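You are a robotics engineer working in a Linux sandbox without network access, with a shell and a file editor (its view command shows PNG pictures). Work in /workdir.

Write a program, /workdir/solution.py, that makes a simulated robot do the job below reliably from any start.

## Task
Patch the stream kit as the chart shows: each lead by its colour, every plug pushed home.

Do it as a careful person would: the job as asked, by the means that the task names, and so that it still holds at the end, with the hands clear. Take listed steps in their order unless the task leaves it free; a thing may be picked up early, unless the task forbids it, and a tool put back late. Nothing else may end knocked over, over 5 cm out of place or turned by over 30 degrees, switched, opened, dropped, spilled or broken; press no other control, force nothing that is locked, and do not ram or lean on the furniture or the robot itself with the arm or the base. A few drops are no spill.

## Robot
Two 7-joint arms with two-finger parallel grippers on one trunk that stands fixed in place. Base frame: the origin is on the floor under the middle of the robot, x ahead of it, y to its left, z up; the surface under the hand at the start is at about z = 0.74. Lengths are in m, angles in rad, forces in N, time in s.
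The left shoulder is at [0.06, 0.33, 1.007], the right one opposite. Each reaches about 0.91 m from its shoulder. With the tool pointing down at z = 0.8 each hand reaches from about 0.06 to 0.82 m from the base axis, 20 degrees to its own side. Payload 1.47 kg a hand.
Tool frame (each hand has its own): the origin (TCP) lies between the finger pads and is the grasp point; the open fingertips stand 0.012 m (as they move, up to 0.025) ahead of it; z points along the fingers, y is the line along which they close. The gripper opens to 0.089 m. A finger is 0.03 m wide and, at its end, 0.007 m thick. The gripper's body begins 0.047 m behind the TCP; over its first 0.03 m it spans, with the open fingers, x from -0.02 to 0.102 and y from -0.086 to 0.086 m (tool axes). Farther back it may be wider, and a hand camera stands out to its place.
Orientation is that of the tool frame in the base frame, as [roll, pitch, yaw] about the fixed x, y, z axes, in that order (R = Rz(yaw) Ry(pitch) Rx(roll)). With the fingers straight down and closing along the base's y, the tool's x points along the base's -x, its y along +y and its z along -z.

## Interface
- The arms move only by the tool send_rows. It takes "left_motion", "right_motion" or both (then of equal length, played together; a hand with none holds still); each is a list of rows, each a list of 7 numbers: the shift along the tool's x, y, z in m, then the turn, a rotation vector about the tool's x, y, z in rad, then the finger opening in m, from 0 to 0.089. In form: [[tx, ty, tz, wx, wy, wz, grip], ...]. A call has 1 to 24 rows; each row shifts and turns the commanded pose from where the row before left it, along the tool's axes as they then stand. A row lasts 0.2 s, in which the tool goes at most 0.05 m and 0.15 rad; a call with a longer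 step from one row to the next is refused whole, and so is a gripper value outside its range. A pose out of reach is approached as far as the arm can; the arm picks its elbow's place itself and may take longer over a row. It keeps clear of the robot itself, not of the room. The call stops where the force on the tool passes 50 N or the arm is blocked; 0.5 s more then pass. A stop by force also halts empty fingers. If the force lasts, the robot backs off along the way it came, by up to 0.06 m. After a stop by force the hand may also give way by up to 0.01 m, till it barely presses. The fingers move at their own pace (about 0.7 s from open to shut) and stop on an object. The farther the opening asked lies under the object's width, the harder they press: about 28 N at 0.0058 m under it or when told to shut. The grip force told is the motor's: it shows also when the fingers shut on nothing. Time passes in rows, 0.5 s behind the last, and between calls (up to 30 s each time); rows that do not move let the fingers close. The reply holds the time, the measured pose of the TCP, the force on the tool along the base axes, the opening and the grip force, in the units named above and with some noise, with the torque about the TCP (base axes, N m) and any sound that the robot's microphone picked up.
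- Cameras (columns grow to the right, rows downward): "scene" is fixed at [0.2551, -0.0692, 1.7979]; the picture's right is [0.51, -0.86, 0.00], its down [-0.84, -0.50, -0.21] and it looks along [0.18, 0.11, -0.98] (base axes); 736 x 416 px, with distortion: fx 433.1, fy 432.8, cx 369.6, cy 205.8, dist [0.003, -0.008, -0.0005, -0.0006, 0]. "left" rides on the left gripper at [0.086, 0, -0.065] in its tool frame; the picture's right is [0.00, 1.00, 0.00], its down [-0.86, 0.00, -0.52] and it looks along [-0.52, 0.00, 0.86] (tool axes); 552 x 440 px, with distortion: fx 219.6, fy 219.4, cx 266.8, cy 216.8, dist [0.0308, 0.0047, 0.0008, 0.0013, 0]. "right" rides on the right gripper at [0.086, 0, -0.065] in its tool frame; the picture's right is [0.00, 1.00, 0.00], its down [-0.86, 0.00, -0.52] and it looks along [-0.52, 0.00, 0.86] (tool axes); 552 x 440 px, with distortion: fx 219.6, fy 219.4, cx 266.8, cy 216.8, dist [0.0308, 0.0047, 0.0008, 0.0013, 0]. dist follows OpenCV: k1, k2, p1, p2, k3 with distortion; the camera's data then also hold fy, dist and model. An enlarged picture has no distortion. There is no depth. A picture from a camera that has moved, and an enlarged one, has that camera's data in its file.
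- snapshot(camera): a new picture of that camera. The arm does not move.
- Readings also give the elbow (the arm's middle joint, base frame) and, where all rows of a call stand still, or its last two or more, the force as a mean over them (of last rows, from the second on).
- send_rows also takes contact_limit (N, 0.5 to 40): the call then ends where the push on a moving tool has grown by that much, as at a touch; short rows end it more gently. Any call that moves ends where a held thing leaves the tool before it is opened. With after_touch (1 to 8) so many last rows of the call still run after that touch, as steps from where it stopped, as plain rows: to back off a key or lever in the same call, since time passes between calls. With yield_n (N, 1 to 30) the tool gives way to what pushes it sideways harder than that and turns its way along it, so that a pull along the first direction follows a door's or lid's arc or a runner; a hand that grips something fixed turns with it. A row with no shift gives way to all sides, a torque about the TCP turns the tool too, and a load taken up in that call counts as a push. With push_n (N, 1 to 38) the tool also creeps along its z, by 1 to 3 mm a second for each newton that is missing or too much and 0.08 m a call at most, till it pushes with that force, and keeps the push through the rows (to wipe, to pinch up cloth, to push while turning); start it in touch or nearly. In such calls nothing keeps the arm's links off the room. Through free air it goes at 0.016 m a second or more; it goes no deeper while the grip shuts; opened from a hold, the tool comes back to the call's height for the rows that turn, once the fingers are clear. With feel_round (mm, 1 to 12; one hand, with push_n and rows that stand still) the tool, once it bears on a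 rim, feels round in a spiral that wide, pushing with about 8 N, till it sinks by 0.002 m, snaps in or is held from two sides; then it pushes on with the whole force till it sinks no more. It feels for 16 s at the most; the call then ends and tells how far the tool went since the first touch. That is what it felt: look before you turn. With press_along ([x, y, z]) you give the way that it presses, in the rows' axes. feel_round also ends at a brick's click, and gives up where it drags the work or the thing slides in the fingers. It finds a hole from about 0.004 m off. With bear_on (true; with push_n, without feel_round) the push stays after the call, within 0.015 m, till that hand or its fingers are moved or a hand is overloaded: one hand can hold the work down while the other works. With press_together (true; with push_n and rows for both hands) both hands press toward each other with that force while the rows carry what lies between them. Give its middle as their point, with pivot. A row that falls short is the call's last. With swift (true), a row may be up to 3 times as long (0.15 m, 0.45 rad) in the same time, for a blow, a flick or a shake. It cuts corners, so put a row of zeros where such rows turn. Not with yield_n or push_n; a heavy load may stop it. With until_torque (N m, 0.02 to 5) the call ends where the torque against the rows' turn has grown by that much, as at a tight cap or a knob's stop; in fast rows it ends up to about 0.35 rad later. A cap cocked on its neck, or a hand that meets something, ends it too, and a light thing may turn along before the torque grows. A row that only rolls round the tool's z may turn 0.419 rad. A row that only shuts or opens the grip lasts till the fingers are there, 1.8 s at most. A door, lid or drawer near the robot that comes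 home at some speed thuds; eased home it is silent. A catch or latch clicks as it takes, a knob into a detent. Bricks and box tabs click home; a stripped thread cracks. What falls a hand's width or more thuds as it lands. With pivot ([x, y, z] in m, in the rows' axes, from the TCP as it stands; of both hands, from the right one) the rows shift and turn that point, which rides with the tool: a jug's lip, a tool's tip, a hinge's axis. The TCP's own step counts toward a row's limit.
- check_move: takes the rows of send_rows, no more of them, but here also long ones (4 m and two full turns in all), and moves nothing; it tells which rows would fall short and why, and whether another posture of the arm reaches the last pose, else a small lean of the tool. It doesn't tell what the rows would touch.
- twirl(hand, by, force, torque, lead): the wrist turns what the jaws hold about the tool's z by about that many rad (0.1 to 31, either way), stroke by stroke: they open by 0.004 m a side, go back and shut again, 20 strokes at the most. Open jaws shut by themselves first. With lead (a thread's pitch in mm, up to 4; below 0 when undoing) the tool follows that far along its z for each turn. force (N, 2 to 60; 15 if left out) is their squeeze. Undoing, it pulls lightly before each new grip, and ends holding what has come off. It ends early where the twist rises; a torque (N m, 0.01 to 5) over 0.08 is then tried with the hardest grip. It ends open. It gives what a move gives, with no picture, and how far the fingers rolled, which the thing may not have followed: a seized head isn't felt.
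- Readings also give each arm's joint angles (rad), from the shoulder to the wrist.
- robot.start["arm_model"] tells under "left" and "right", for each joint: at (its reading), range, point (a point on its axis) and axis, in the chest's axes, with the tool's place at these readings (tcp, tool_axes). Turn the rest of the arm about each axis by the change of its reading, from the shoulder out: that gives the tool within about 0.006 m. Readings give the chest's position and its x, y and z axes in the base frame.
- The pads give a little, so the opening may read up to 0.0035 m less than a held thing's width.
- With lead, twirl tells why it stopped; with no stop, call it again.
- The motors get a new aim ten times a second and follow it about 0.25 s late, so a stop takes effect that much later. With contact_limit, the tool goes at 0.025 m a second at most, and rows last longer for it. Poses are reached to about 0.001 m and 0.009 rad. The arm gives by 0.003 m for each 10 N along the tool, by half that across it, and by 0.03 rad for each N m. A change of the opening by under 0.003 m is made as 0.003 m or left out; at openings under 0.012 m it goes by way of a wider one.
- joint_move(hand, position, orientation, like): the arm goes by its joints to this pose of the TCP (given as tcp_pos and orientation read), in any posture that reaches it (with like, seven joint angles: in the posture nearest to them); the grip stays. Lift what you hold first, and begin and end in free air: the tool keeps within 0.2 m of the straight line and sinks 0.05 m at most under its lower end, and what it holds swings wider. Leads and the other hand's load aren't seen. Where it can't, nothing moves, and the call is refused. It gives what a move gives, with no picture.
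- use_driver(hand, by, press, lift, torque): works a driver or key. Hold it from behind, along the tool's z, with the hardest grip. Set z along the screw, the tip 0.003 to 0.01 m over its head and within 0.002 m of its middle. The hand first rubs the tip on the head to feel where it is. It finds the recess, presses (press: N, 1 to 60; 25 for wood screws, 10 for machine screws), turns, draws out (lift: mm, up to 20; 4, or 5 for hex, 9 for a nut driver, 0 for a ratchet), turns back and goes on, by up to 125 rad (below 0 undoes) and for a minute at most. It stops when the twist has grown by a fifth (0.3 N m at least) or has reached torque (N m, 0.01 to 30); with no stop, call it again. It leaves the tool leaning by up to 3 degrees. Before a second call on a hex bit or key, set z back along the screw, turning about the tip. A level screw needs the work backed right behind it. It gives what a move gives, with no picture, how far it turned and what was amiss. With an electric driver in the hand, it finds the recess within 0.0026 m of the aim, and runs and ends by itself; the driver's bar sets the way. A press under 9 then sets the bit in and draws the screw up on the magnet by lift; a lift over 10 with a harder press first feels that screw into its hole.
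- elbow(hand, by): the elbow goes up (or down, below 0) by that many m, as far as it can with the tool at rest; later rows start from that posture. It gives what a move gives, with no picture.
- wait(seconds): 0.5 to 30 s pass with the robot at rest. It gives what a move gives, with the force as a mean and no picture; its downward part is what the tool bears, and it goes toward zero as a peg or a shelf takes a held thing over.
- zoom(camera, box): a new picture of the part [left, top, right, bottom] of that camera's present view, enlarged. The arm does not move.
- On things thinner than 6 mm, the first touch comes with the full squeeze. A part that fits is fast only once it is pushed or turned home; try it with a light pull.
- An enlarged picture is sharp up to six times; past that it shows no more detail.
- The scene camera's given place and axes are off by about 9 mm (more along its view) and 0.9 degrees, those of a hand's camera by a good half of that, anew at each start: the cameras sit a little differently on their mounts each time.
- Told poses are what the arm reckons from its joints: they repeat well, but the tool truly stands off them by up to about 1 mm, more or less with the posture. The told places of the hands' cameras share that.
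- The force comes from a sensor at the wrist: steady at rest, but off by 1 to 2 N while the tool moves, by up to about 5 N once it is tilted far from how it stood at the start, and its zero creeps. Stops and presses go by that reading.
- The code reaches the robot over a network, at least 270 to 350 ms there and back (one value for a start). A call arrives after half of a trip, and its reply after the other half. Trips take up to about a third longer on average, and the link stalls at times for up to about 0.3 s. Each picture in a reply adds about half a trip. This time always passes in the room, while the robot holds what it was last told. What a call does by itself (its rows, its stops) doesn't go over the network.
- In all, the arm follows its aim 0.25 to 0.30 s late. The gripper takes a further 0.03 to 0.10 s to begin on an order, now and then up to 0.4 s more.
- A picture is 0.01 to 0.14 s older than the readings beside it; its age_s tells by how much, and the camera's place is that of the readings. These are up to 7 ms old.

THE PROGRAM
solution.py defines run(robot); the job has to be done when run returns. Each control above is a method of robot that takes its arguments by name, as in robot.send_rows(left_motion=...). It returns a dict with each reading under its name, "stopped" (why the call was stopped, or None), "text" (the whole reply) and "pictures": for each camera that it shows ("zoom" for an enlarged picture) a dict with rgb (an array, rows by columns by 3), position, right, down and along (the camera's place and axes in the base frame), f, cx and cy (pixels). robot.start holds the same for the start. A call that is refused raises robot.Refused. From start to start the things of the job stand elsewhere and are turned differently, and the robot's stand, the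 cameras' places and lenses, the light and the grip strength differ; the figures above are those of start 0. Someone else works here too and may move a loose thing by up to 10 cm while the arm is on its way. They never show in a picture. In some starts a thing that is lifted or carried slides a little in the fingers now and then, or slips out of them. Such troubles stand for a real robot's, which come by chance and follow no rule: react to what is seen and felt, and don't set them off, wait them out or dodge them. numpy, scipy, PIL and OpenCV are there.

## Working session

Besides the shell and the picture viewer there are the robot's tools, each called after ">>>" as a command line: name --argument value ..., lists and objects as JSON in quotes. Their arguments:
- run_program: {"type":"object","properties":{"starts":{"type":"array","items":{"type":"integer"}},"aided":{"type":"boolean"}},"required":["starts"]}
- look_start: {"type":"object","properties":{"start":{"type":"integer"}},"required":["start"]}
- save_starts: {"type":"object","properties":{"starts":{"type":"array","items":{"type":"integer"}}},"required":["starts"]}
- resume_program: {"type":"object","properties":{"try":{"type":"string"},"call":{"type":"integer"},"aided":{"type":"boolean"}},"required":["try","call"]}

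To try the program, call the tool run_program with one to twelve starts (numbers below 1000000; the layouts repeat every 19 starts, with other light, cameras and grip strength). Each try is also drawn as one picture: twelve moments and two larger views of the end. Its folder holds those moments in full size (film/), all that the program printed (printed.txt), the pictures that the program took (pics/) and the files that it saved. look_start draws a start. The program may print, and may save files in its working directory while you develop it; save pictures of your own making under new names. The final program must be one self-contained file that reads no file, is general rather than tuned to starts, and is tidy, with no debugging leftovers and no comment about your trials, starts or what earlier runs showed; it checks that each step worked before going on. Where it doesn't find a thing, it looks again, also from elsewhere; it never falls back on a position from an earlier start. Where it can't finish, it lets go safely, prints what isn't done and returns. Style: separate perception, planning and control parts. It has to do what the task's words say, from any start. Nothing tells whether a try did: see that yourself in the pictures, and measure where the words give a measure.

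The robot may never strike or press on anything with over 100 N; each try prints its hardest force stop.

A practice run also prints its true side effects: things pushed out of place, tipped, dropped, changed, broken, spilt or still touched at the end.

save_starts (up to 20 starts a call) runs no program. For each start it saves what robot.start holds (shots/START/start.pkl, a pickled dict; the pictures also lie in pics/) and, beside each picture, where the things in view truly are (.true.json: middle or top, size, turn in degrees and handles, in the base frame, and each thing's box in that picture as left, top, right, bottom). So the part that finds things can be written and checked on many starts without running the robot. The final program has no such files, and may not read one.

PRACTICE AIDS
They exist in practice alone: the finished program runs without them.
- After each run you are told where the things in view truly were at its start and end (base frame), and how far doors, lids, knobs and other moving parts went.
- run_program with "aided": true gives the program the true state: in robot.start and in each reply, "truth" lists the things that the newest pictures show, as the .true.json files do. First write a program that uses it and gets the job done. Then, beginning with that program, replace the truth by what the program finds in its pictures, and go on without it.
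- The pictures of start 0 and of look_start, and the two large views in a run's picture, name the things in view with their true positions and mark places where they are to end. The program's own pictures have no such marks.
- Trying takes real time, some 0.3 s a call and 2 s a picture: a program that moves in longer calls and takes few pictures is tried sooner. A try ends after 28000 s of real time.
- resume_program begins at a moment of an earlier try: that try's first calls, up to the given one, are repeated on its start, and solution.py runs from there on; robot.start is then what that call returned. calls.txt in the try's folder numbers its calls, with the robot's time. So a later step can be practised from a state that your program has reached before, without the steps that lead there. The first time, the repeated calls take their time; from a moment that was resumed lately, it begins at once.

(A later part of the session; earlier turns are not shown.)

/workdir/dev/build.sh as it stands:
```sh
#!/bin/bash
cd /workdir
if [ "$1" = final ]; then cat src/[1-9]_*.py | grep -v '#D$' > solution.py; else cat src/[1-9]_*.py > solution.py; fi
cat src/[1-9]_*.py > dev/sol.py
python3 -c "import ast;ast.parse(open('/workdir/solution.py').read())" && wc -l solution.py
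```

```bash
cd /workdir; dev/build.sh; cat dev/dbg.py
```

```text
1660 solution.py
import pickle, numpy as np, cv2, time, io, dataclasses, traceback
np.set_printoptions(precision=4, suppress=True, linewidth=200)
STATE=dict(n=0,t=0.0,truth=None,pic=0)
_log=None; _txt=None
def _plain(x):
    c=type(x).__name__
    if c=='View':
        return dict(_='View',n=x.n,told=_plain(x.told),camera=_plain(x.camera),f=x.f,centre=x.centre)
    if c=='Survey':
        return dict(_='Survey',views=_plain(x.views),plugs=_plain(x.plugs),cords=x.cords)
    if c=='Arm': return x.side
    if dataclasses.is_dataclass(x) and not isinstance(x,type):
        return dict(_=c,**{f.name:_plain(getattr(x,f.name)) for f in dataclasses.fields(x)})
    if isinstance(x,(list,tuple)): return [_plain(i) for i in x]
    if isinstance(x,dict): return {k:_plain(v) for k,v in x.items()}
    return x
def note(tag,**kw):
    if _log is not None:
        pickle.dump(dict(tag=tag,n=STATE['n'],t=STATE['t'],truth=STATE['truth'],**_plain(kw)),_log); _log.flush()
QUIET=[True]
def say(*a):
    if _txt is not None:
        print(f"[{STATE['n']:3d} {STATE['t']:6.1f}]",*a,file=_txt); _txt.flush()
    elif not QUIET[0]: print(*a)
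class Proxy:
    def __init__(s,robot):
        global _log,_txt
        s._r=robot; s.start=robot.start; s.Refused=robot.Refused
        _log=open('notes.pkl','wb'); _txt=open('dbg.txt','w')
        note('start',start={k:v for k,v in robot.start.items() if k!='pictures'})
    def __getattr__(s,name):
        f=getattr(s._r,name)
        def call(**kw):
            STATE['n']+=1
            try: rep=f(**kw)
            except s._r.Refused as e:
                say('   REFUSED',name,e); raise
            STATE['t']=rep.get('t',STATE['t'])
            if rep.get('pictures') : STATE['truth']=rep.get('truth')
            for p in rep.get('pictures',{}).values(): p['n']=STATE['n']
            if name in('send_rows','joint_move'): pickle.dump(dict(tag='call',n=STATE['n'],name=name,kw=kw,rep={k:v for k,v in rep.items() if k not in('pictures','truth','text')}),_log)
            if name in('send_rows','joint_move'):
                h=kw.get('hand') or ('left' if 'left_motion' in kw else 'right')
                extra=[l for l in rep['text'].split('\n') if not l.startswith(('left_','right_','chest','t:','left joints','right joints'))]
                say('         .',name[:5],h[0],rep[h+'_tcp_pos'],'F',rep[h+'_ft_force'],'w',rep[h+'_width'],'q',np.round(rep[h+'_joint angles'],2).tolist(),[e[:110] for e in extra] or '')
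            elif name=='check_move' and 'every row' not in rep['text']: say('         . check',rep['text'][:300])
            return rep
        return call
```

>>> run_program --starts '[1,2,3,4]' --aided true

```text
start 1: the program ran to its end; ended at 2029 s after 1042 calls; force stops 0; side effects: none; picture: runs/022_start1/film.png
truly, at the start (base frame, m): red lead middle [0.518, 0.044, 0.743]; red plug middle [0.509, 0.165, 0.747], turned -22.0 degrees; red plug middle [0.55, 0.143, 0.747], turned -14.0 degrees; blue lead middle [0.495, 0.474, 0.743]; blue plug middle [0.404, 0.546, 0.747], turned 74.0 degrees; blue plug middle [0.427, 0.6, 0.747], turned 41.0 degrees; yellow lead middle [0.427, -0.054, 0.743]; yellow plug middle [0.413, 0.083, 0.747], turned 150.0 degrees; yellow plug middle [0.459, 0.08, 0.747], turned 0.0 degrees; green lead middle [0.481, -0.155, 0.743]; green plug middle [0.502, -0.019, 0.748], turned 4.0 degrees; green plug middle [0.546, -0.033, 0.747], turned 111.0 degrees; purple lead middle [0.415, -0.341, 0.743]; purple plug middle [0.416, -0.211, 0.747], turned -84.0 degrees; purple plug middle [0.462, -0.22, 0.748], turned -98.0 degrees
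truly, at the end (base frame, m): red lead middle [0.643, 0.092, 0.826]; red plug middle [0.612, 0.13, 0.79], turned -80.0 degrees; red plug middle [0.551, 0.16, 0.762], turned -69.0 degrees; blue lead middle [0.554, 0.192, 0.793]; blue plug middle [0.612, 0.285, 0.79], turned -77.0 degrees; blue plug middle [0.612, 0.09, 0.79], turned -81.0 degrees; yellow lead middle [0.618, -0.068, 0.831]; yellow plug middle [0.612, -0.128, 0.79], turned -36.0 degrees; yellow plug middle [0.612, 0.01, 0.79], turned -149.0 degrees; green lead middle [0.579, -0.176, 0.804]; green plug middle [0.612, -0.03, 0.79], turned -63.0 degrees; green plug middle [0.612, -0.275, 0.79], turned -70.0 degrees; purple lead middle [0.471, -0.223, 0.77]; purple plug middle [0.319, -0.277, 0.652], turned 178.0 degrees; purple plug middle [0.612, -0.172, 0.799], turned -90.0 degrees
MODEM NET: the arm cannot bring the plug to its socket like this
MODEM NET: the arm cannot bring the plug to its socket like this
MODEM NET: the arm cannot bring the plug to its socket like this
MODEM NET: the arm cannot bring the plug to its socket like this
MODEM NET: the arm cannot bring the plug to its socket like this
MODEM NET: the plug did not find the socket's mouth
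ENCODER IN: a cord lies across the socket
SWITCHER VIEW: no plug could be taken
STAGE CAM OUT: the plug lies askew in the fingers
STAGE CAM OUT: no plug could be taken
STAGE CAM OUT: no plug could be taken
STAGE CAM OUT: no plug could be taken
STAGE CAM OUT: no plug could be taken
STAGE CAM OUT: no plug could be taken
STAGE CAM OUT: the fingers did not close on the plug
MODEM NET: no plug could be taken
MODEM NET: no plug could be taken
MODEM NET: no plug could be taken
MODEM NET: no plug could be taken
MODEM NET: no plug could be taken
MODEM NET: no plug could be taken
MODEM NET: no plug could be taken
STAGE CAM OUT: no plug could be taken
STAGE CAM OUT: no plug could be taken
STAGE CAM OUT: no plug could be taken
STAGE CAM OUT: no plug could be taken
STAGE CAM OUT: no plug could be taken
STAGE CAM OUT: no plug could be taken
STAGE CAM OUT: no plug could be taken
Not done: no plug is home in MODEM NET, STAGE CAM OUT.

start 2: the program ran to its end; ended at 2090 s after 1063 calls; force stops 0; side effects: feed purple lead a on the floor; feed purple lead b on the floor; picture: runs/022_start2/film.png
truly, at the start (base frame, m): red lead middle [0.299, 0.09, 0.744]; red plug middle [0.281, 0.227, 0.748], turned -71.0 degrees; red plug middle [0.328, 0.225, 0.747], turned 69.0 degrees; blue lead middle [0.282, 0.224, 0.757]; blue plug middle [0.241, 0.343, 0.747], turned 23.0 degrees; blue plug middle [0.284, 0.359, 0.747], turned -163.0 degrees; yellow lead middle [0.254, -0.1, 0.743]; yellow plug middle [0.244, 0.039, 0.747], turned 11.0 degrees; yellow plug middle [0.29, 0.031, 0.748], turned -21.0 degrees; green lead middle [0.381, -0.272, 0.743]; green plug middle [0.367, -0.134, 0.747], turned 16.0 degrees; green plug middle [0.413, -0.137, 0.747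], turned 50.0 degrees; purple lead middle [0.246, -0.348, 0.743]; purple plug middle [0.235, -0.219, 0.747], turned -81.0 degrees; purple plug middle [0.281, -0.223, 0.747], turned -106.0 degrees; patch chart middle [0.663, -0.008, 0.873], turned -93.0 degrees
truly, at the end (base frame, m): red lead middle [0.422, 0.211, 0.834]; red plug middle [0.462, 0.08, 0.79], turned 88.0 degrees; red plug middle [0.462, 0.365, 0.79], turned 161.0 degrees; blue lead middle [0.418, 0.116, 0.808]; blue plug middle [0.462, 0.235, 0.79], turned -43.0 degrees; blue plug middle [0.462, 0.04, 0.79], turned -90.0 degrees; yellow lead middle [0.479, -0.13, 0.809]; yellow plug middle [0.462, -0.178, 0.791], turned -83.0 degrees; yellow plug middle [0.462, -0.04, 0.79], turned -174.0 degrees; green lead middle [0.442, -0.224, 0.819]; green plug middle [0.462, -0.325, 0.79], turned -73.0 degrees; green plug middle [0.462, -0.08, 0.79], turned 107.0 degrees; purple lead middle [0.272, -0.321, 0.005]
MODEM NET: the plug did not find the socket's mouth
MODEM NET: the arm cannot bring the plug to its socket like this
MODEM NET: the arm cannot bring the plug to its socket like this
MODEM NET: the plug did not find the socket's mouth
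MODEM NET: the fingers did not close on the plug
MODEM NET: the fingers did not close on the plug
ENCODER NET: no plug could be taken
ENCODER NET: no plug could be taken
ENCODER NET: no plug could be taken
ENCODER NET: no plug could be taken
ENCODER NET: no plug could be taken
ENCODER NET: no plug could be taken
ENCODER NET: no plug could be taken
MODEM NET: no plug could be taken
MODEM NET: no plug could be taken
MODEM NET: no plug could be taken
MODEM NET: no plug could be taken
MODEM NET: no plug could be taken
MODEM NET: no plug could be taken
ENCODER NET: no plug could be taken
ENCODER NET: no plug could be taken
ENCODER NET: no plug could be taken
ENCODER NET: no plug could be taken
ENCODER NET: no plug could be taken
ENCODER NET: no plug could be taken
ENCODER NET: no plug could be taken
Not done: no plug is home in MODEM NET, ENCODER NET.

start 3: the program ran to its end; ended at 2552 s after 1152 calls; force stops 6, the hardest at 75 N; side effects: none; picture: runs/022_start3/film.png
truly, at the start (base frame, m): red lead middle [0.453, 0.154, 0.743]; red plug middle [0.443, 0.292, 0.747], turned 49.0 degrees; red plug middle [0.489, 0.287, 0.747], turned 18.0 degrees; blue lead middle [0.494, 0.419, 0.743]; blue plug middle [0.433, 0.536, 0.747], turned 43.0 degrees; blue plug middle [0.473, 0.557, 0.747], turned 34.0 degrees; yellow lead middle [0.334, 0.044, 0.743]; yellow plug middle [0.354, 0.181, 0.747], turned -1.0 degrees; yellow plug middle [0.398, 0.166, 0.747], turned 87.0 degrees; green lead middle [0.47, -0.106, 0.743]; green plug middle [0.461, 0.032, 0.747], turned 53.0 degrees; green plug middle [0.507, 0.027, 0.747], turned 158.0 degrees; purple lead middle [0.398, -0.252, 0.743]; purple plug middle [0.339, -0.137, 0.747], turned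 -68.0 degrees; purple plug middle [0.383, -0.123, 0.747], turned -80.0 degrees
truly, at the end (base frame, m): red lead middle [0.568, 0.371, 0.873]; red plug middle [0.562, 0.23, 0.791], turned -86.0 degrees; red plug middle [0.562, 0.515, 0.79], turned -130.0 degrees; blue lead middle [0.533, 0.265, 0.806]; blue plug middle [0.562, 0.19, 0.79], turned -85.0 degrees; blue plug middle [0.562, 0.385, 0.79], turned 125.0 degrees; yellow lead middle [0.493, 0.019, 0.795]; yellow plug middle [0.562, 0.11, 0.79], turned -58.0 degrees; yellow plug middle [0.562, -0.028, 0.79], turned -89.0 degrees; green lead middle [0.492, -0.136, 0.78]; green plug middle [0.562, -0.175, 0.791], turned -68.0 degrees; green plug middle [0.41, -0.018, 0.748], turned 78.0 degrees; purple lead middle [0.487, -0.15, 0.778]
MODEM NET: the arm cannot bring the plug to its socket like this
MODEM NET: the arm cannot bring the plug to its socket like this
MODEM NET: the arm cannot bring the plug to its socket like this
MODEM NET: the arm cannot bring the plug to its socket like this
MODEM NET: the arm cannot bring the plug to its socket like this
SWITCHER VIEW: no plug could be taken
SWITCHER VIEW: no plug could be taken
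SWITCHER VIEW: a finger landed on something
SWITCHER VIEW: no plug could be taken
SWITCHER VIEW: the fingers did not close on the plug
SWITCHER VIEW: no plug could be taken
SWITCHER VIEW: a finger landed on something
CROWD CAM OUT: the fingers did not close on the plug
MODEM NET: the arm cannot bring the plug to its socket like this
MODEM NET: the arm cannot bring the plug to its socket like this
MODEM NET: the arm cannot bring the plug to its socket like this
MODEM NET: the arm cannot bring the plug to its socket like this
SWITCHER VIEW: a cord lies across the socket
SWITCHER VIEW: a cord lies across the socket
Not done: no plug is home in MODEM NET, SWITCHER VIEW.

start 4: the program ran to its end; ended at 1211 s after 555 calls; force stops 0; side effects: none; picture: runs/022_start4/film.png
truly, at the start (base frame, m): red lead middle [0.4, 0.091, 0.743]; red plug middle [0.347, 0.208, 0.747], turned 49.0 degrees; red plug middle [0.387, 0.231, 0.747], turned 39.0 degrees; blue lead middle [0.259, 0.31, 0.743]; blue plug middle [0.298, 0.443, 0.747], turned -1.0 degrees; blue plug middle [0.339, 0.422, 0.747], turned -16.0 degrees; yellow lead middle [0.295, -0.056, 0.743]; yellow plug middle [0.257, 0.077, 0.747], turned 25.0 degrees; yellow plug middle [0.303, 0.082, 0.747], turned 168.0 degrees; green lead middle [0.395, -0.193, 0.743]; green plug middle [0.359, -0.06, 0.747], turned 61.0 degrees; green plug middle [0.405, -0.056, 0.747], turned 152.0 degrees; purple lead middle [0.22, -0.356, 0.743]; purple plug middle [0.236, -0.227, 0.747], turned -35.0 degrees; purple plug middle [0.28, -0.241, 0.747], turned -31.0 degrees; patch chart middle [0.71, 0.096, 0.873], turned -104.0 degrees
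truly, at the end (base frame, m): red lead middle [0.435, 0.213, 0.849]; red plug middle [0.462, 0.08, 0.791], turned -86.0 degrees; red plug middle [0.462, 0.365, 0.79], turned -112.0 degrees; blue lead middle [0.419, 0.11, 0.802]; blue plug middle [0.462, 0.235, 0.79], turned -38.0 degrees; blue plug middle [0.462, 0.04, 0.79], turned -85.0 degrees; yellow lead middle [0.413, -0.146, 0.81]; yellow plug middle [0.462, -0.04, 0.79], turned -41.0 degrees; yellow plug middle [0.462, -0.178, 0.79], turned -86.0 degrees; green lead middle [0.463, -0.218, 0.827]; green plug middle [0.462, -0.325, 0.79], turned -77.0 degrees; green plug middle [0.462, -0.08, 0.791], turned 149.0 degrees; purple lead middle [0.425, -0.344, 0.818]; purple plug middle [0.462, -0.435, 0.799], turned 89.0 degrees
MODEM NET: the arm cannot bring the plug to its socket like this
STAGE CAM OUT: the fingers did not close on the plug
All ten plugs are home.
```

```bash
cd /workdir; ls runs/022_start1; for s in 1 2 3 4; do stat -c '%y %n' runs/022_start$s/film.png runs/022_start$s/dbg.txt; done; grep -v '         \. [sj]' runs/022_start1/dbg.txt | grep -v '      socket' | grep -v '      fit' | cut -c1-260 | head -150
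```

```text
calls.txt
dbg.txt
film
film.png
notes.pkl
pics
printed.txt
solution.py
1970-01-01 00:00:00.000000000 +0000 runs/022_start1/film.png
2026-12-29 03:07:56.158402284 +0000 runs/022_start1/dbg.txt
1970-01-01 00:00:00.000000000 +0000 runs/022_start2/film.png
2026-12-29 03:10:12.335121822 +0000 runs/022_start2/dbg.txt
1970-01-01 00:00:00.000000000 +0000 runs/022_start3/film.png
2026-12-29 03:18:39.905817521 +0000 runs/022_start3/dbg.txt
1970-01-01 00:00:00.000000000 +0000 runs/022_start4/film.png
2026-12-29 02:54:24.102233097 +0000 runs/022_start4/dbg.txt
[  2    3.2]    detour
[  5   10.7]    detour
[ 23   35.8] CAL right [ 0.6124 -0.1283  0.7855] -0.0003815327945504819 [-6.0754 -2.4618 -2.1086 -8.2449 11.4682  9.1136] 0.14537373639237255 15
[ 36   55.1] CAL left [ 0.6113 -0.1271  0.7851] -0.0013592084022185642 [-1.7988 -0.9406  8.4112 -3.6122 -3.4059 10.0809] 0.0690592428725187 18
[ 36   55.1] ===== MODEM NET
[ 45   66.6] SURVEY [ 0.4388 -0.246   0.7505] [('purple', [0.417, -0.213, 0.748], 80, 1, 0.96), ('purple', [0.462, -0.222, 0.748], 79, -1, 0.95)]
[ 45   66.6] PLAN right plug [ 0.462  -0.2218  0.7485] width 0.015 slack 0.0 open 0.038 angle 36 cost 1.49 1.56 [ 1.49 -1.24 -1.5   2.34 -0.38  0.98 -1.33]
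[ 49   78.8]    relook 0.96 moved [-0.7796  0.2323 -0.0087] -0.3
[ 54   87.6]    held 0.76 False dtip [ 0.6 -1.2  0.9] dang 0.1
[ 55   87.6]          . check right hand would fall short: row 4, 5, 6, 7, 8 (row 4: joint 2, 7 at its end (1 is at the shoulder); short by 0.002 m and 0.052 rad; another posture of the arm reaches the last pose)
[ 60  108.5] SETBACK the arm cannot bring the plug to its socket like this
[ 60  108.5] ===== MODEM NET
[ 68  118.4] SURVEY [ 0.4397 -0.2458  0.7505] [('purple', [0.418, -0.212, 0.748], 94, 1, 0.96), ('purple', [0.46, -0.22, 0.748], 96, 0, 0.95)]
[ 68  118.4] PLAN right plug [ 0.4182 -0.212   0.748 ] width 0.015 slack 0.0 open 0.032 angle 31 cost 1.94 1.99 [ 1.54 -1.08 -1.58  2.29 -0.07  1.17 -1.72]
[ 72  129.9]    relook 0.96 moved [-0.8811 -0.0052 -0.0124] -0.6
[ 77  138.6]    held 0.72 False dtip [-0.1 -0.7  0.4] dang -0.2
[ 78  138.6]          . check right hand would fall short: row 4, 5, 6, 7, 8 (row 4: joint 2, 7 at its end (1 is at the shoulder); short by 0.003 m and 0.035 rad; another posture of the arm reaches the last pose)
[ 83  159.4] SETBACK the arm cannot bring the plug to its socket like this
[ 83  159.4] ===== MODEM NET
[ 91  170.1] SURVEY [ 0.4395 -0.2465  0.7505] [('purple', [0.417, -0.212, 0.748], 99, 1, 0.96), ('purple', [0.46, -0.22, 0.748], 96, 0, 0.96)]
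[ 91  170.1] PLAN right lay [ 0.4166 -0.2122  0.748 ] width 0.015 slack 0.0 open 0.033 angle 64 cost 0.29 2.54 [-0.09 -0.2   0.62  2.35 -0.34  1.14 -1.05]
[ 95  183.6]    relook 0.8 moved [-1.0438  2.0703 -0.003 ] -1.5
[103  209.8] ===== MODEM NET
[111  218.4] SURVEY [ 0.4278 -0.2828  0.7505] [('purple', [0.46, -0.221, 0.748], 90, 1, 0.96), ('purple', [0.393, -0.287, 0.748], 111, 1, 0.96)]
[111  218.4] PLAN right plug [ 0.3929 -0.2874  0.7478] width 0.015 slack 0.0 open 0.033 angle 31 cost 0.07 0.11 [ 1.41 -1.17 -1.58  2.22 -0.18  1.39 -1.75]
[115  228.9]    relook 0.96 moved [-0.9351 -0.2081 -0.0099] -0.4
[120  237.8]    held 0.73 False dtip [-0.  -0.4  0.5] dang -0.0
[121  237.8]          . check right hand would fall short: row 4, 5, 6, 7, 8 (row 4: joint 2, 7 at its end (1 is at the shoulder); short by 0.01 m and 0.157 rad; another posture of the arm reaches the last pose)
[126  258.7] SETBACK the arm cannot bring the plug to its socket like this
[126  258.7] ===== MODEM NET
[134  268.0] SURVEY [ 0.4239 -0.2795  0.7505] [('purple', [0.46, -0.221, 0.749], 89, -1, 0.96), ('purple', [0.389, -0.283, 0.748], 110, 1, 0.96)]
[134  268.0] PLAN right plug [ 0.3887 -0.2834  0.7481] width 0.015 slack 0.0 open 0.033 angle 38 cost 2.3 2.46 [ 1.35 -1.06 -1.51  2.29 -0.17  1.32 -1.75]
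[138  277.1]    relook 0.96 moved [-1.0869 -0.2585 -0.0135] -0.4
[143  285.8]    held 0.83 False dtip [ 0.2 -0.7  0.5] dang -0.1
[144  285.8]          . check right hand would fall short: row 4, 5, 6, 7, 8 (row 4: joint 2, 7 at its end (1 is at the shoulder); short by 0.011 m and 0.157 rad; another posture of the arm reaches the last pose)
[149  306.7] SETBACK the arm cannot bring the plug to its socket like this
[149  306.7] ===== MODEM NET
[157  316.3] SURVEY [ 0.4225 -0.2765  0.7505] [('purple', [0.383, -0.279, 0.748], 112, 1, 0.96), ('purple', [0.46, -0.221, 0.748], 90, -1, 0.96)]
[157  316.3] PLAN right plug [ 0.383  -0.2788  0.7479] width 0.015 slack 0.0 open 0.033 angle 38 cost 2.29 2.74 [ 1.36 -1.04 -1.51  2.3  -0.16  1.33 -1.77]
[161  325.6]    relook 0.96 moved [-0.9317 -0.4209 -0.0053] -0.5
[166  334.3]    held 0.81 False dtip [ 0.5 -0.7  1.1] dang -0.0
[167  334.3]          . check right hand would fall short: row 4, 5, 6, 7, 8 (row 4: joint 2, 7 at its end (1 is at the shoulder); short by 0.011 m and 0.157 rad; another posture of the arm reaches the last pose)
[172  355.3] SETBACK the arm cannot bring the plug to its socket like this
[172  355.3] ===== MODEM NET
[180  364.6] SURVEY [ 0.4215 -0.2756  0.7505] [('purple', [0.46, -0.221, 0.749], 89, -2, 0.96), ('purple', [0.382, -0.277, 0.748], 111, 1, 0.96)]
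[180  364.6] PLAN right plug [ 0.4603 -0.2212  0.7488] width 0.015 slack 0.0 open 0.033 angle 28 cost 2.59 2.64 [ 1.42 -1.07 -1.54  2.42 -0.03  0.84 -1.59]
[184  373.5]    relook 0.96 moved [-1.1757 -0.3301 -0.015 ] 0.1
[189  382.2]    held 0.69 False dtip [-0.6 -0.3  0.1] dang 3.8
[190  382.2]    carry 270 1.29
[196  406.6]    held 0.53 False dtip [0.6 0.4 0.5] dang -0.0
[196  406.6]    socket off [0. 0. 0.] 0 []
[198  410.9]    tip [-0.4 -0.7 -0.9] [ 0.2 -0.1  0.4]
[200  413.1]    tip [-0.4 -0.6 -0.8] [-2.4 -0.1  6. ]
[200  413.1]    held 0.63 False dtip [ 0.4  0.1 -0.2] dang -0.1
[200  413.1]    resting [-0.3 -3.1  0. ]
[203  418.3]    tip [-0.1  0.6 -1.6] [-1.6  0.   0. ]
[205  420.4]    tip [-0.2  0.1 -2.9] [-3.2  0.1  5.6]
[205  420.4]    held 0.65 False dtip [0.3 0.3 0.6] dang -0.0
[205  420.4]    resting [-0.1 -8.9  0. ]
[208  425.5]    tip [0.2 0.2 0.9] [-0.1 -0.5  0.2]
[210  437.1]    tip [-1.1 -6.3 -3.2] [ 0.  -1.1  0.9]
[210  437.1]    held 0.6 False dtip [-12.5  -0.1   6.3] dang -20.4
[210  437.1]    resting [-0.9  2.4  0. ]
[213  442.6]    tip [0.5 0.2 2.4] [-0.1 -0.1 -0.3]
[215  456.5]    tip [-0.   4.2 -1.1] [0.3 0.4 0. ]
[215  456.5]    held 0.67 False dtip [2.2 0.3 2.9] dang 19.6
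[215  456.5]    resting [-0.1 -2.4  0. ]
[222  473.7] SETBACK the plug did not find the socket's mouth
[222  473.7] ===== SCREEN IN
[230  487.4] SURVEY [ 0.5199 -0.0649  0.7505] [('yellow', [0.461, 0.06, 0.755], 76, 25, 0.46), ('yellow', [0.418, 0.06, 0.756], 72, 27, 0.45), ('green', [0.543, -0.046, 0.748], 72, 0, 0.92), ('green', [0.499, -0.032, 0.748], 72, 0, 0.92)]
[230  487.4] PLAN right plug [ 0.5426 -0.0461  0.748 ] width 0.015 slack 0.0 open 0.033 angle 44 cost 0.65 1.17 [ 0.37  0.1  -0.    2.22  1.23  0.63 -1.86]
[234  498.1]    relook 0.92 moved [-1.0809  0.8374 -0.0036] 0.0
[239  507.6]    held 0.72 False dtip [ 0.7 -1.1  0.9] dang -0.0
[240  507.6]    carry 112 0.21
[246  532.5]    held 0.6 False dtip [ 0.4  0.4 -0.2] dang 0.2
[246  532.5]    socket off [-0.2275 -0.074  -0.119 ] 1 []
[248  536.8]    tip [ 0.2 -0.6 -7.1] [-0.1  0.1 -0.1]
[249  538.9]    push 13 [-4.2  0.8 10.6] -12.9 False
[250  540.9]    push 13 [-0.3  0.1 10.4] -3.7 False
[251  543.0]    push 13 [-0.3  0.3 10.3] -4.6 False
[252  545.0]    push 13 [-2.1 -0.1 14.3] -2.7 True
[257  553.3]       standing green 0.92 [ 0.833   0.6171 -0.6286]
[257  553.3]    JUDGE SCREEN IN 0.92 -0.6
[259  560.7] ===== ENCODER NET
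[267  569.5] SURVEY [ 0.4579 -0.3242  0.7505] [('purple', [0.463, -0.296, 0.75], -153, -1, 0.92)]
[267  569.5] PLAN right plug [ 0.4632 -0.2965  0.75  ] width 0.015 slack 0.0 open 0.033 angle 43 cost 1.59 1.95 [-0.61  1.11  1.44  1.41 -0.82  2.29 -2.76]
[267  569.5]    detour
[273  584.2]    relook 0.94 moved [-0.651   0.0623  0.0117] -0.2
[278  592.9]    held 0.78 False dtip [-0.1  0.2  0.4] dang -0.1
[279  592.9]    carry 90 0.18
[285  616.0]    held 0.59 False dtip [-0.  -0.8  0.6] dang -0.2
[285  616.0]    socket off [-0.6324  0.1973  0.0606] 2 []
[287  620.4]    tip [ 0.  -0.3 -0.7] [ 0.2 -0.2  0.4]
[289  622.5]    tip [ 0.1 -0.2 -0.8] [-1.3 -0.4  6.1]
[289  622.5]    held 0.69 False dtip [-0.1  0.6  0.3] dang 0.0
[289  622.5]    resting [0.5 3.1 0. ]
[292  627.7]    tip [0.6 0.3 0. ] [ 0.6 -0.2  0.7]
[294  629.8]    tip [ 0.5  0.4 -0.1] [-1.6 -0.5  5.9]
[294  629.8]    held 0.61 False dtip [-1.2 -0.5  2.1] dang 3.8
[294  629.8]    resting [-0.1  1.2  0. ]
[297  635.0]    tip [ 0.1 -0.3 -0.3] [ 0.1 -0.2  0.5]
[299  652.6]    tip [-0.5  5.6 -4.1] [2.  3.4 6.1]
[299  652.6]    held 0.55 False dtip [-3.9  0.4  4.9] dang -3.1
[299  652.6]    resting [-1.1 25.7  0. ]
[302  658.1]    tip [-0.   0.3 -0.8] [0.7 0.  0.4]
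[304  669.9]    tip [-1.7  4.9 -7.3] [1.  0.6 1.1]
[305  672.4]    push 13 [-4.  -1.1 12.6] -1.6 False
[306  674.5]    push 13 [-1.8  0.3 13.3] 0.0 False
[307  676.6]    push 18 [-3.2  0.  18.1] -0.2 False
[308  678.6]    push 23 [-3.1 -0.7 22.7] -0.3 False
[309  680.7]    push 28 [ 0.4  0.2 26.8] -0.7 False
[310  682.8]    push 33 [-2.  -1.2 33.1] -0.5 False
[311  684.8]    push 38 [-3.7 -2.2 38.4] -0.1 False
[312  688.7]    rock 38 [-0.6 -3.7 39.4] True
[317  696.8]       standing purple 0.89 [-0.5687  1.2984 -1.2068]
[317  696.8]    JUDGE ENCODER NET 0.89 -1.2
[319  704.2] ===== ENCODER IN
[327  714.6] SURVEY [0.4359 0.0436 0.7505] [('red', [0.544, 0.131, 0.748], 62, 2, 0.91), ('red', [0.503, 0.152, 0.749], 60, 4, 0.78), ('yellow', [0.413, 0.07, 0.748], 86, 0, 0.93), ('yellow', [0.459, 0.067, 0.748], 86, 0, 0.93), ('green', [0.503, -0.031, 0.753
[327  714.6] PLAN left plug [0.4132 0.0697 0.7477] width 0.015 slack 0.0 open 0.033 angle 30 cost 0.52 1.15 [ 0.98  0.61  0.02  1.5  -0.59  1.91  2.57]
[332  728.8]    relook 0.93 moved [-1.7557  1.7255  0.0026] 0.0
[337  737.9]    held 0.64 False dtip [-0.5 -0.8 -0.5] dang -0.1
[338  737.9]    carry 95 0.11
[344  766.6]    held 0.51 False dtip [-0.   0.5 -0.5] dang 0.0
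[344  766.6]    socket off [0. 0. 0.] 0 ['yellow']
[349  795.9] SETBACK a cord lies across the socket
[349  795.9] ===== ENCODER IN
[355  801.5] SURVEY [0.4486 0.0375 0.7501] [('red', [0.542, 0.131, 0.748], 61, -1, 0.93), ('red', [0.496, 0.147, 0.758], 152, 85, 0.56), ('yellow', [0.407, 0.059, 0.747], 58, -1, 0.92), ('yellow', [0.484, 0.07, 0.749], 120, -6, 0.92), ('green', [0.513, -0.04, 
[355  801.5] PLAN left plug [0.4074 0.0588 0.7474] width 0.015 slack 0.0 open 0.033 angle 36 cost 0.23 0.85 [-0.87 -1.12  1.63  2.02  0.22  1.23  1.62]
[359  813.1]    relook 0.93 moved [-0.183   0.6874 -0.0183] 0.5
[364  822.1]    held 0.77 False dtip [-0.1 -0.7  0.3] dang -0.1
[365  822.1]    carry 95 0.03
[371  850.1]    held 0.56 False dtip [-0.   1.  -0.6] dang -0.0
[371  850.1]    socket off [ 0.2742  0.1923 -0.1479] 1 []
[373  854.5]    tip [ 0.1 -0.1 -7.1] [ 0.2 -0.3 -0.1]
[374  856.6]    push 13 [-3.5  1.9 11.6] -11.3 False
[375  858.6]    push 13 [-2.5  1.9 13.8] -0.9 False
[376  860.7]    push 18 [-3.5  2.8 18.7] -1.5 False
[377  862.8]    push 23 [-1.4  0.1 19.2] -10.5 True
[382  870.9]       standing yellow 0.91 [-0.116   0.3922 -0.6799]
[382  870.9]    JUDGE ENCODER IN 0.91 -0.7
[384  878.2] ===== SWITCHER VIEW
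[385  878.2]    REFUSED joint_move it found no way there; nothing moved
[396  894.4] SURVEY [ 0.6281 -0.3032  0.7505] []
[402  904.0] SETBACK no plug could be taken
[402  904.0] ===== SWITCHER VIEW
[410  915.2] SURVEY [ 0.5148 -0.0692  0.7505] [('yellow', [0.572, -0.034, 0.805], 180, 60, 0.47), ('green', [0.515, -0.041, 0.748], 93, 1, 0.94)]
[410  915.2] PLAN right plug [ 0.5148 -0.0405  0.7478] width 0.015 slack 0.0 open 0.033 angle 38 cost 0.29 0.82 [ 0.23  0.19  0.01  2.12  1.16  1.02 -2.13]
[414  924.5]    relook 0.92 moved [-1.2245  0.1747 -0.0165] 0.4
[419  933.4]    held 0.72 False dtip [-0.3  0.4 -0.1] dang -0.1
[420  933.4]    carry 95 0.11
```

View /workdir/runs/022_start1/film.png

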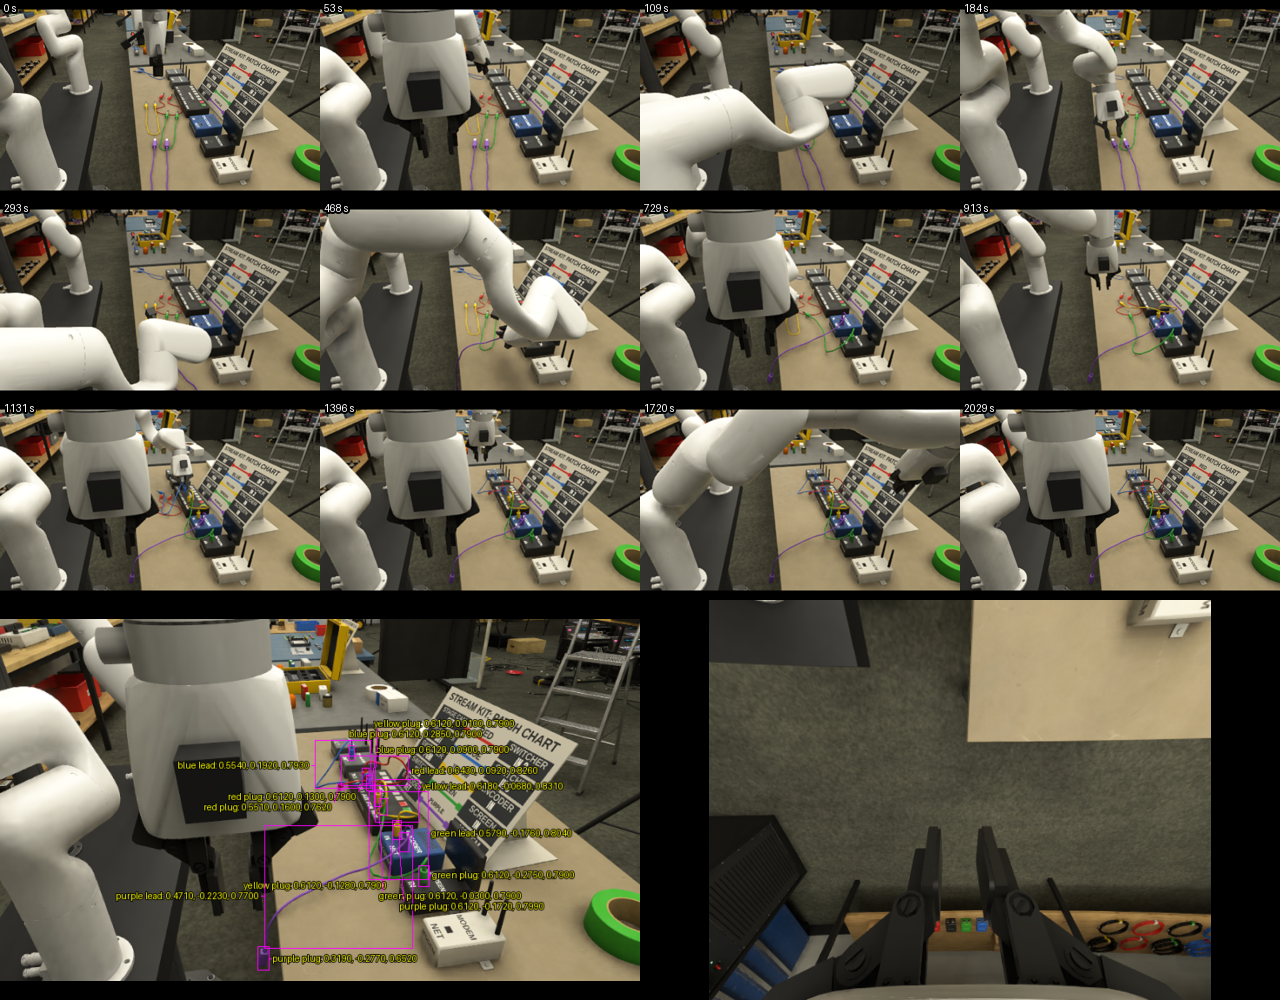

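```bash
cd /workdir; cat > dev/log.sh <<'E'
#!/bin/bash
# usage: log.sh run_start [from] [to]
grep -v '         \. [sj]' /workdir/runs/$1/dbg.txt | grep -v '      socket' | grep -v '      fit' | grep -v '   push' | grep -v '      standing' | sed 's/^\[ */[/' | awk -v a=${2:-0} -v b=${3:-99999} '{n=substr($1,2)+0; if(n>=a && n<=b) print}' | cut -c1-${W:-200}
E
chmod +x dev/log.sh; dev/log.sh 022_start1 420 800
```

```text
[420  933.4]    carry 95 0.11
[425  950.2]    held 0.69 False dtip [-0.3 -0.3  0.5] dang -0.3
[425  950.2]    socket off [-0.2629 -0.0944  0.016 ] 1 []
[427  954.5]    tip [-0.5  0.2 -7.4] [-0.2  0.4 -0.1]
[435  967.6]    JUDGE SWITCHER VIEW 0.89 -0.3
[437  971.0] ===== SWITCHER PGM
[445  981.2] SURVEY [0.4977 0.0467 0.7505] [('red', [0.544, 0.131, 0.748], 62, 1, 0.92), ('red', [0.504, 0.152, 0.748], 62, 1, 0.85), ('yellow', [0.5, 0.067, 0.75], 118, -8, 0.91)]
[445  981.2] PLAN left plug [0.4996 0.067  0.7505] width 0.015 slack 0.0 open 0.033 angle 44 cost 1.4 1.97 [ 0.8   0.79 -0.22  1.04 -0.15  1.92  2.65]
[450  995.9]    relook 0.92 moved [-1.8643  1.5954  0.006 ] 0.3
[455 1004.6]    held 0.67 False dtip [ 0.1 -0.4 -0. ] dang -0.1
[456 1004.6]    carry 95 0.11
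[461 1022.6]    held 0.54 False dtip [-0.6 -0.7 -0.6] dang -0.3
[461 1022.6]    socket off [ 0.0492  0.1736 -0.2544] 1 []
[463 1027.0]    tip [ 0.1 -0.1 -7.2] [-0.6  0.1 -0.2]
[472 1043.4]    JUDGE SWITCHER PGM 0.81 -1.1
[474 1051.6] ===== SWITCHER IN 3
[484 1063.5] SURVEY [0.428  0.5411 0.7501] [('blue', [0.416, 0.542, 0.747], 159, 0, 0.92), ('blue', [0.435, 0.591, 0.747], 127, 1, 0.9)]
[484 1063.5] PLAN left plug [0.4348 0.5906 0.7474] width 0.015 slack 0.0 open 0.033 angle 31 cost 0.04 0.08 [-0.12  0.35 -0.03  1.93 -0.86  1.55  2.41]
[488 1073.1]    relook 0.9 moved [-0.2561  0.2176 -0.0124] 0.1
[493 1082.0]    held 0.58 False dtip [-0.1 -0.4 -0.3] dang -0.1
[494 1082.0]    carry 95 0.07
[500 1120.7]    held 0.54 False dtip [-0.4  0.6 -0.5] dang -0.3
[500 1120.7]    socket off [-0.0762 -0.0837  0.0715] 1 []
[502 1125.1]    tip [-0.  -0.2 -6.6] [ 0.3 -1.5  0.2]
[511 1141.9]    JUDGE SWITCHER IN 3 0.9 -1.8
[513 1149.2] ===== SWITCHER IN 2
[519 1155.2] SURVEY [0.52   0.1126 0.7501] [('red', [0.503, 0.154, 0.747], 60, 0, 0.92), ('red', [0.543, 0.133, 0.747], 61, 0, 0.92), ('blue', [0.508, 0.198, 0.749], 112, -6, 0.92)]
[519 1155.2] PLAN left plug [0.5035 0.154  0.7473] width 0.015 slack 0.0 open 0.027 angle 37 cost 1.3 1.64 [ 0.38  0.25  0.45  2.05 -0.99  1.41  2.34]
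[523 1165.0]    relook 0.93 moved [-0.0963  0.2415 -0.0089] 0.1
[528 1173.8]    held 0.74 False dtip [-0.1 -0.9 -0.5] dang -0.1
[529 1173.8]    carry 95 0.04
[534 1190.4]    held 0.51 False dtip [ 0.1  0.8 -0.6] dang 0.2
[534 1190.4]    socket off [ 0.155   0.1634 -0.1571] 1 []
[536 1194.7]    tip [-0.3 -0.7 -6.6] [ 0.3 -1.  -0.3]
[544 1209.0]    JUDGE SWITCHER IN 2 0.87 -0.7
[546 1216.4] ===== CROWD CAM OUT
[552 1222.4] SURVEY [0.5144 0.1113 0.7501] [('red', [0.554, 0.142, 0.759], 68, -20, 0.92), ('blue', [0.511, 0.14, 0.747], 125, 0, 0.91)]
[552 1222.4] PLAN left lay [0.5115 0.1402 0.7473] width 0.015 slack 0.0 open 0.033 angle 65 cost 0.14 2.53 [ 0.56  0.44 -0.08  1.55 -0.17  1.55  2.7 ]
[556 1232.6]    relook 0.91 moved [-0.2444  0.1965 -0.014 ] -0.0
[564 1256.9] ===== CROWD CAM OUT
[572 1265.5] SURVEY [0.4808 0.1394 0.7501] [('red', [0.554, 0.141, 0.759], 68, -18, 0.91), ('blue', [0.478, 0.169, 0.747], 125, 0, 0.91)]
[572 1265.5] PLAN left plug [0.4779 0.1693 0.7473] width 0.015 slack 0.0 open 0.033 angle 44 cost 0.65 0.92 [ 0.69  0.63 -0.19  1.36 -0.24  1.89  2.68]
[576 1275.9]    relook 0.92 moved [-0.4775  0.4198 -0.0038] -0.2
[581 1284.6]    held 0.69 False dtip [-0.1 -0.1  0.5] dang -0.3
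[582 1284.6]    carry 95 0.1
[588 1305.8]    held 0.55 False dtip [-0.  -0.7 -0.8] dang 0.0
[588 1305.8]    socket off [-0.2855 -0.0776 -0.021 ] 1 []
[590 1310.1]    tip [-0.4  0.  -7.7] [ 0.9 -1.2 -0.2]
[600 1329.0]    JUDGE CROWD CAM OUT 0.91 -0.8
[602 1336.4] ===== STAGE CAM OUT
[608 1342.8] SURVEY [0.5558 0.1199 0.7501] [('red', [0.554, 0.142, 0.759], 67, -25, 0.9)]
[608 1342.8] PLAN left plug [0.5544 0.1418 0.7588] width 0.015 slack 0.0 open 0.027 angle 27 cost 1.3 1.48 [ 0.59  0.31  0.05  1.81 -0.69  1.29  2.1 ]
[612 1351.9]    relook 0.93 moved [-0.5644 -0.2771 -0.0167] -0.3
[617 1360.6]    held 0.32 False dtip [2.3 0.5 4.1] dang 0.0
[622 1381.1] SETBACK the plug lies askew in the fingers
[622 1381.1] ===== STAGE CAM OUT
[628 1386.5] SURVEY [0.5482 0.1283 0.7501] []
[637 1401.8] SETBACK no plug could be taken
[637 1401.8] ===== STAGE CAM OUT
[643 1409.7] SURVEY [0.5494 0.1282 0.7505] []
[653 1425.6] SETBACK no plug could be taken
[653 1425.6] ===== STAGE CAM OUT
[659 1433.7] SURVEY [0.5497 0.1283 0.7505] []
[669 1451.3] SETBACK no plug could be taken
[669 1451.3] ===== STAGE CAM OUT
[675 1458.3] SURVEY [0.5493 0.1286 0.7505] []
[685 1476.6] SETBACK no plug could be taken
[685 1476.6] ===== STAGE CAM OUT
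[691 1485.6] SURVEY [0.5499 0.1277 0.7505] []
[701 1503.9] SETBACK no plug could be taken
[701 1503.9] ===== STAGE CAM OUT
[707 1512.0] SURVEY [0.5493 0.1293 0.7505] [('red', [0.549, 0.155, 0.767], 6, -53, 0.48)]
[707 1512.0] PLAN left lay [0.5493 0.1553 0.7667] width 0.015 slack 0.0 open 0.033 angle 11 cost 4.06 6.82 [-1.15 -0.64  1.47  2.27  0.75  0.63 -0.02]
[712 1526.4]    relook 0.34 moved [-6.6947  1.0553  0.0034] -24.2
[718 1542.6] SETBACK the fingers did not close on the plug
[726 1553.0]    JUDGE CROWD CAM OUT 0.86 -1.8
[728 1555.8]    JUDGE SWITCHER IN 2 0.86 -1.5
[730 1557.6]    JUDGE SWITCHER IN 3 0.65 0.1
[732 1559.6]    JUDGE SWITCHER PGM 0.87 -0.9
[734 1561.5]    JUDGE SWITCHER VIEW 0.86 -1.3
[737 1568.2]    JUDGE ENCODER IN 0.83 -0.5
[739 1570.8]    JUDGE ENCODER NET 0.88 -0.3
[741 1572.6]    JUDGE SCREEN IN 0.86 -1.2
[747 1581.3] ===== MODEM NET
[755 1590.4] SURVEY [ 0.3475 -0.303   0.7505] []
[764 1603.9] SETBACK no plug could be taken
[764 1603.9] ===== MODEM NET
[773 1617.2] SURVEY [ 0.3473 -0.3036  0.7505] []
[782 1630.5] SETBACK no plug could be taken
[782 1630.5] ===== MODEM NET
[791 1643.9] SURVEY [ 0.3474 -0.3034  0.7505] []
[797 1654.6] SURVEY [ 0.6563 -0.1618  0.7505] [('yellow', [0.652, -0.067, 0.795], 123, -24, 0.44)]
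```

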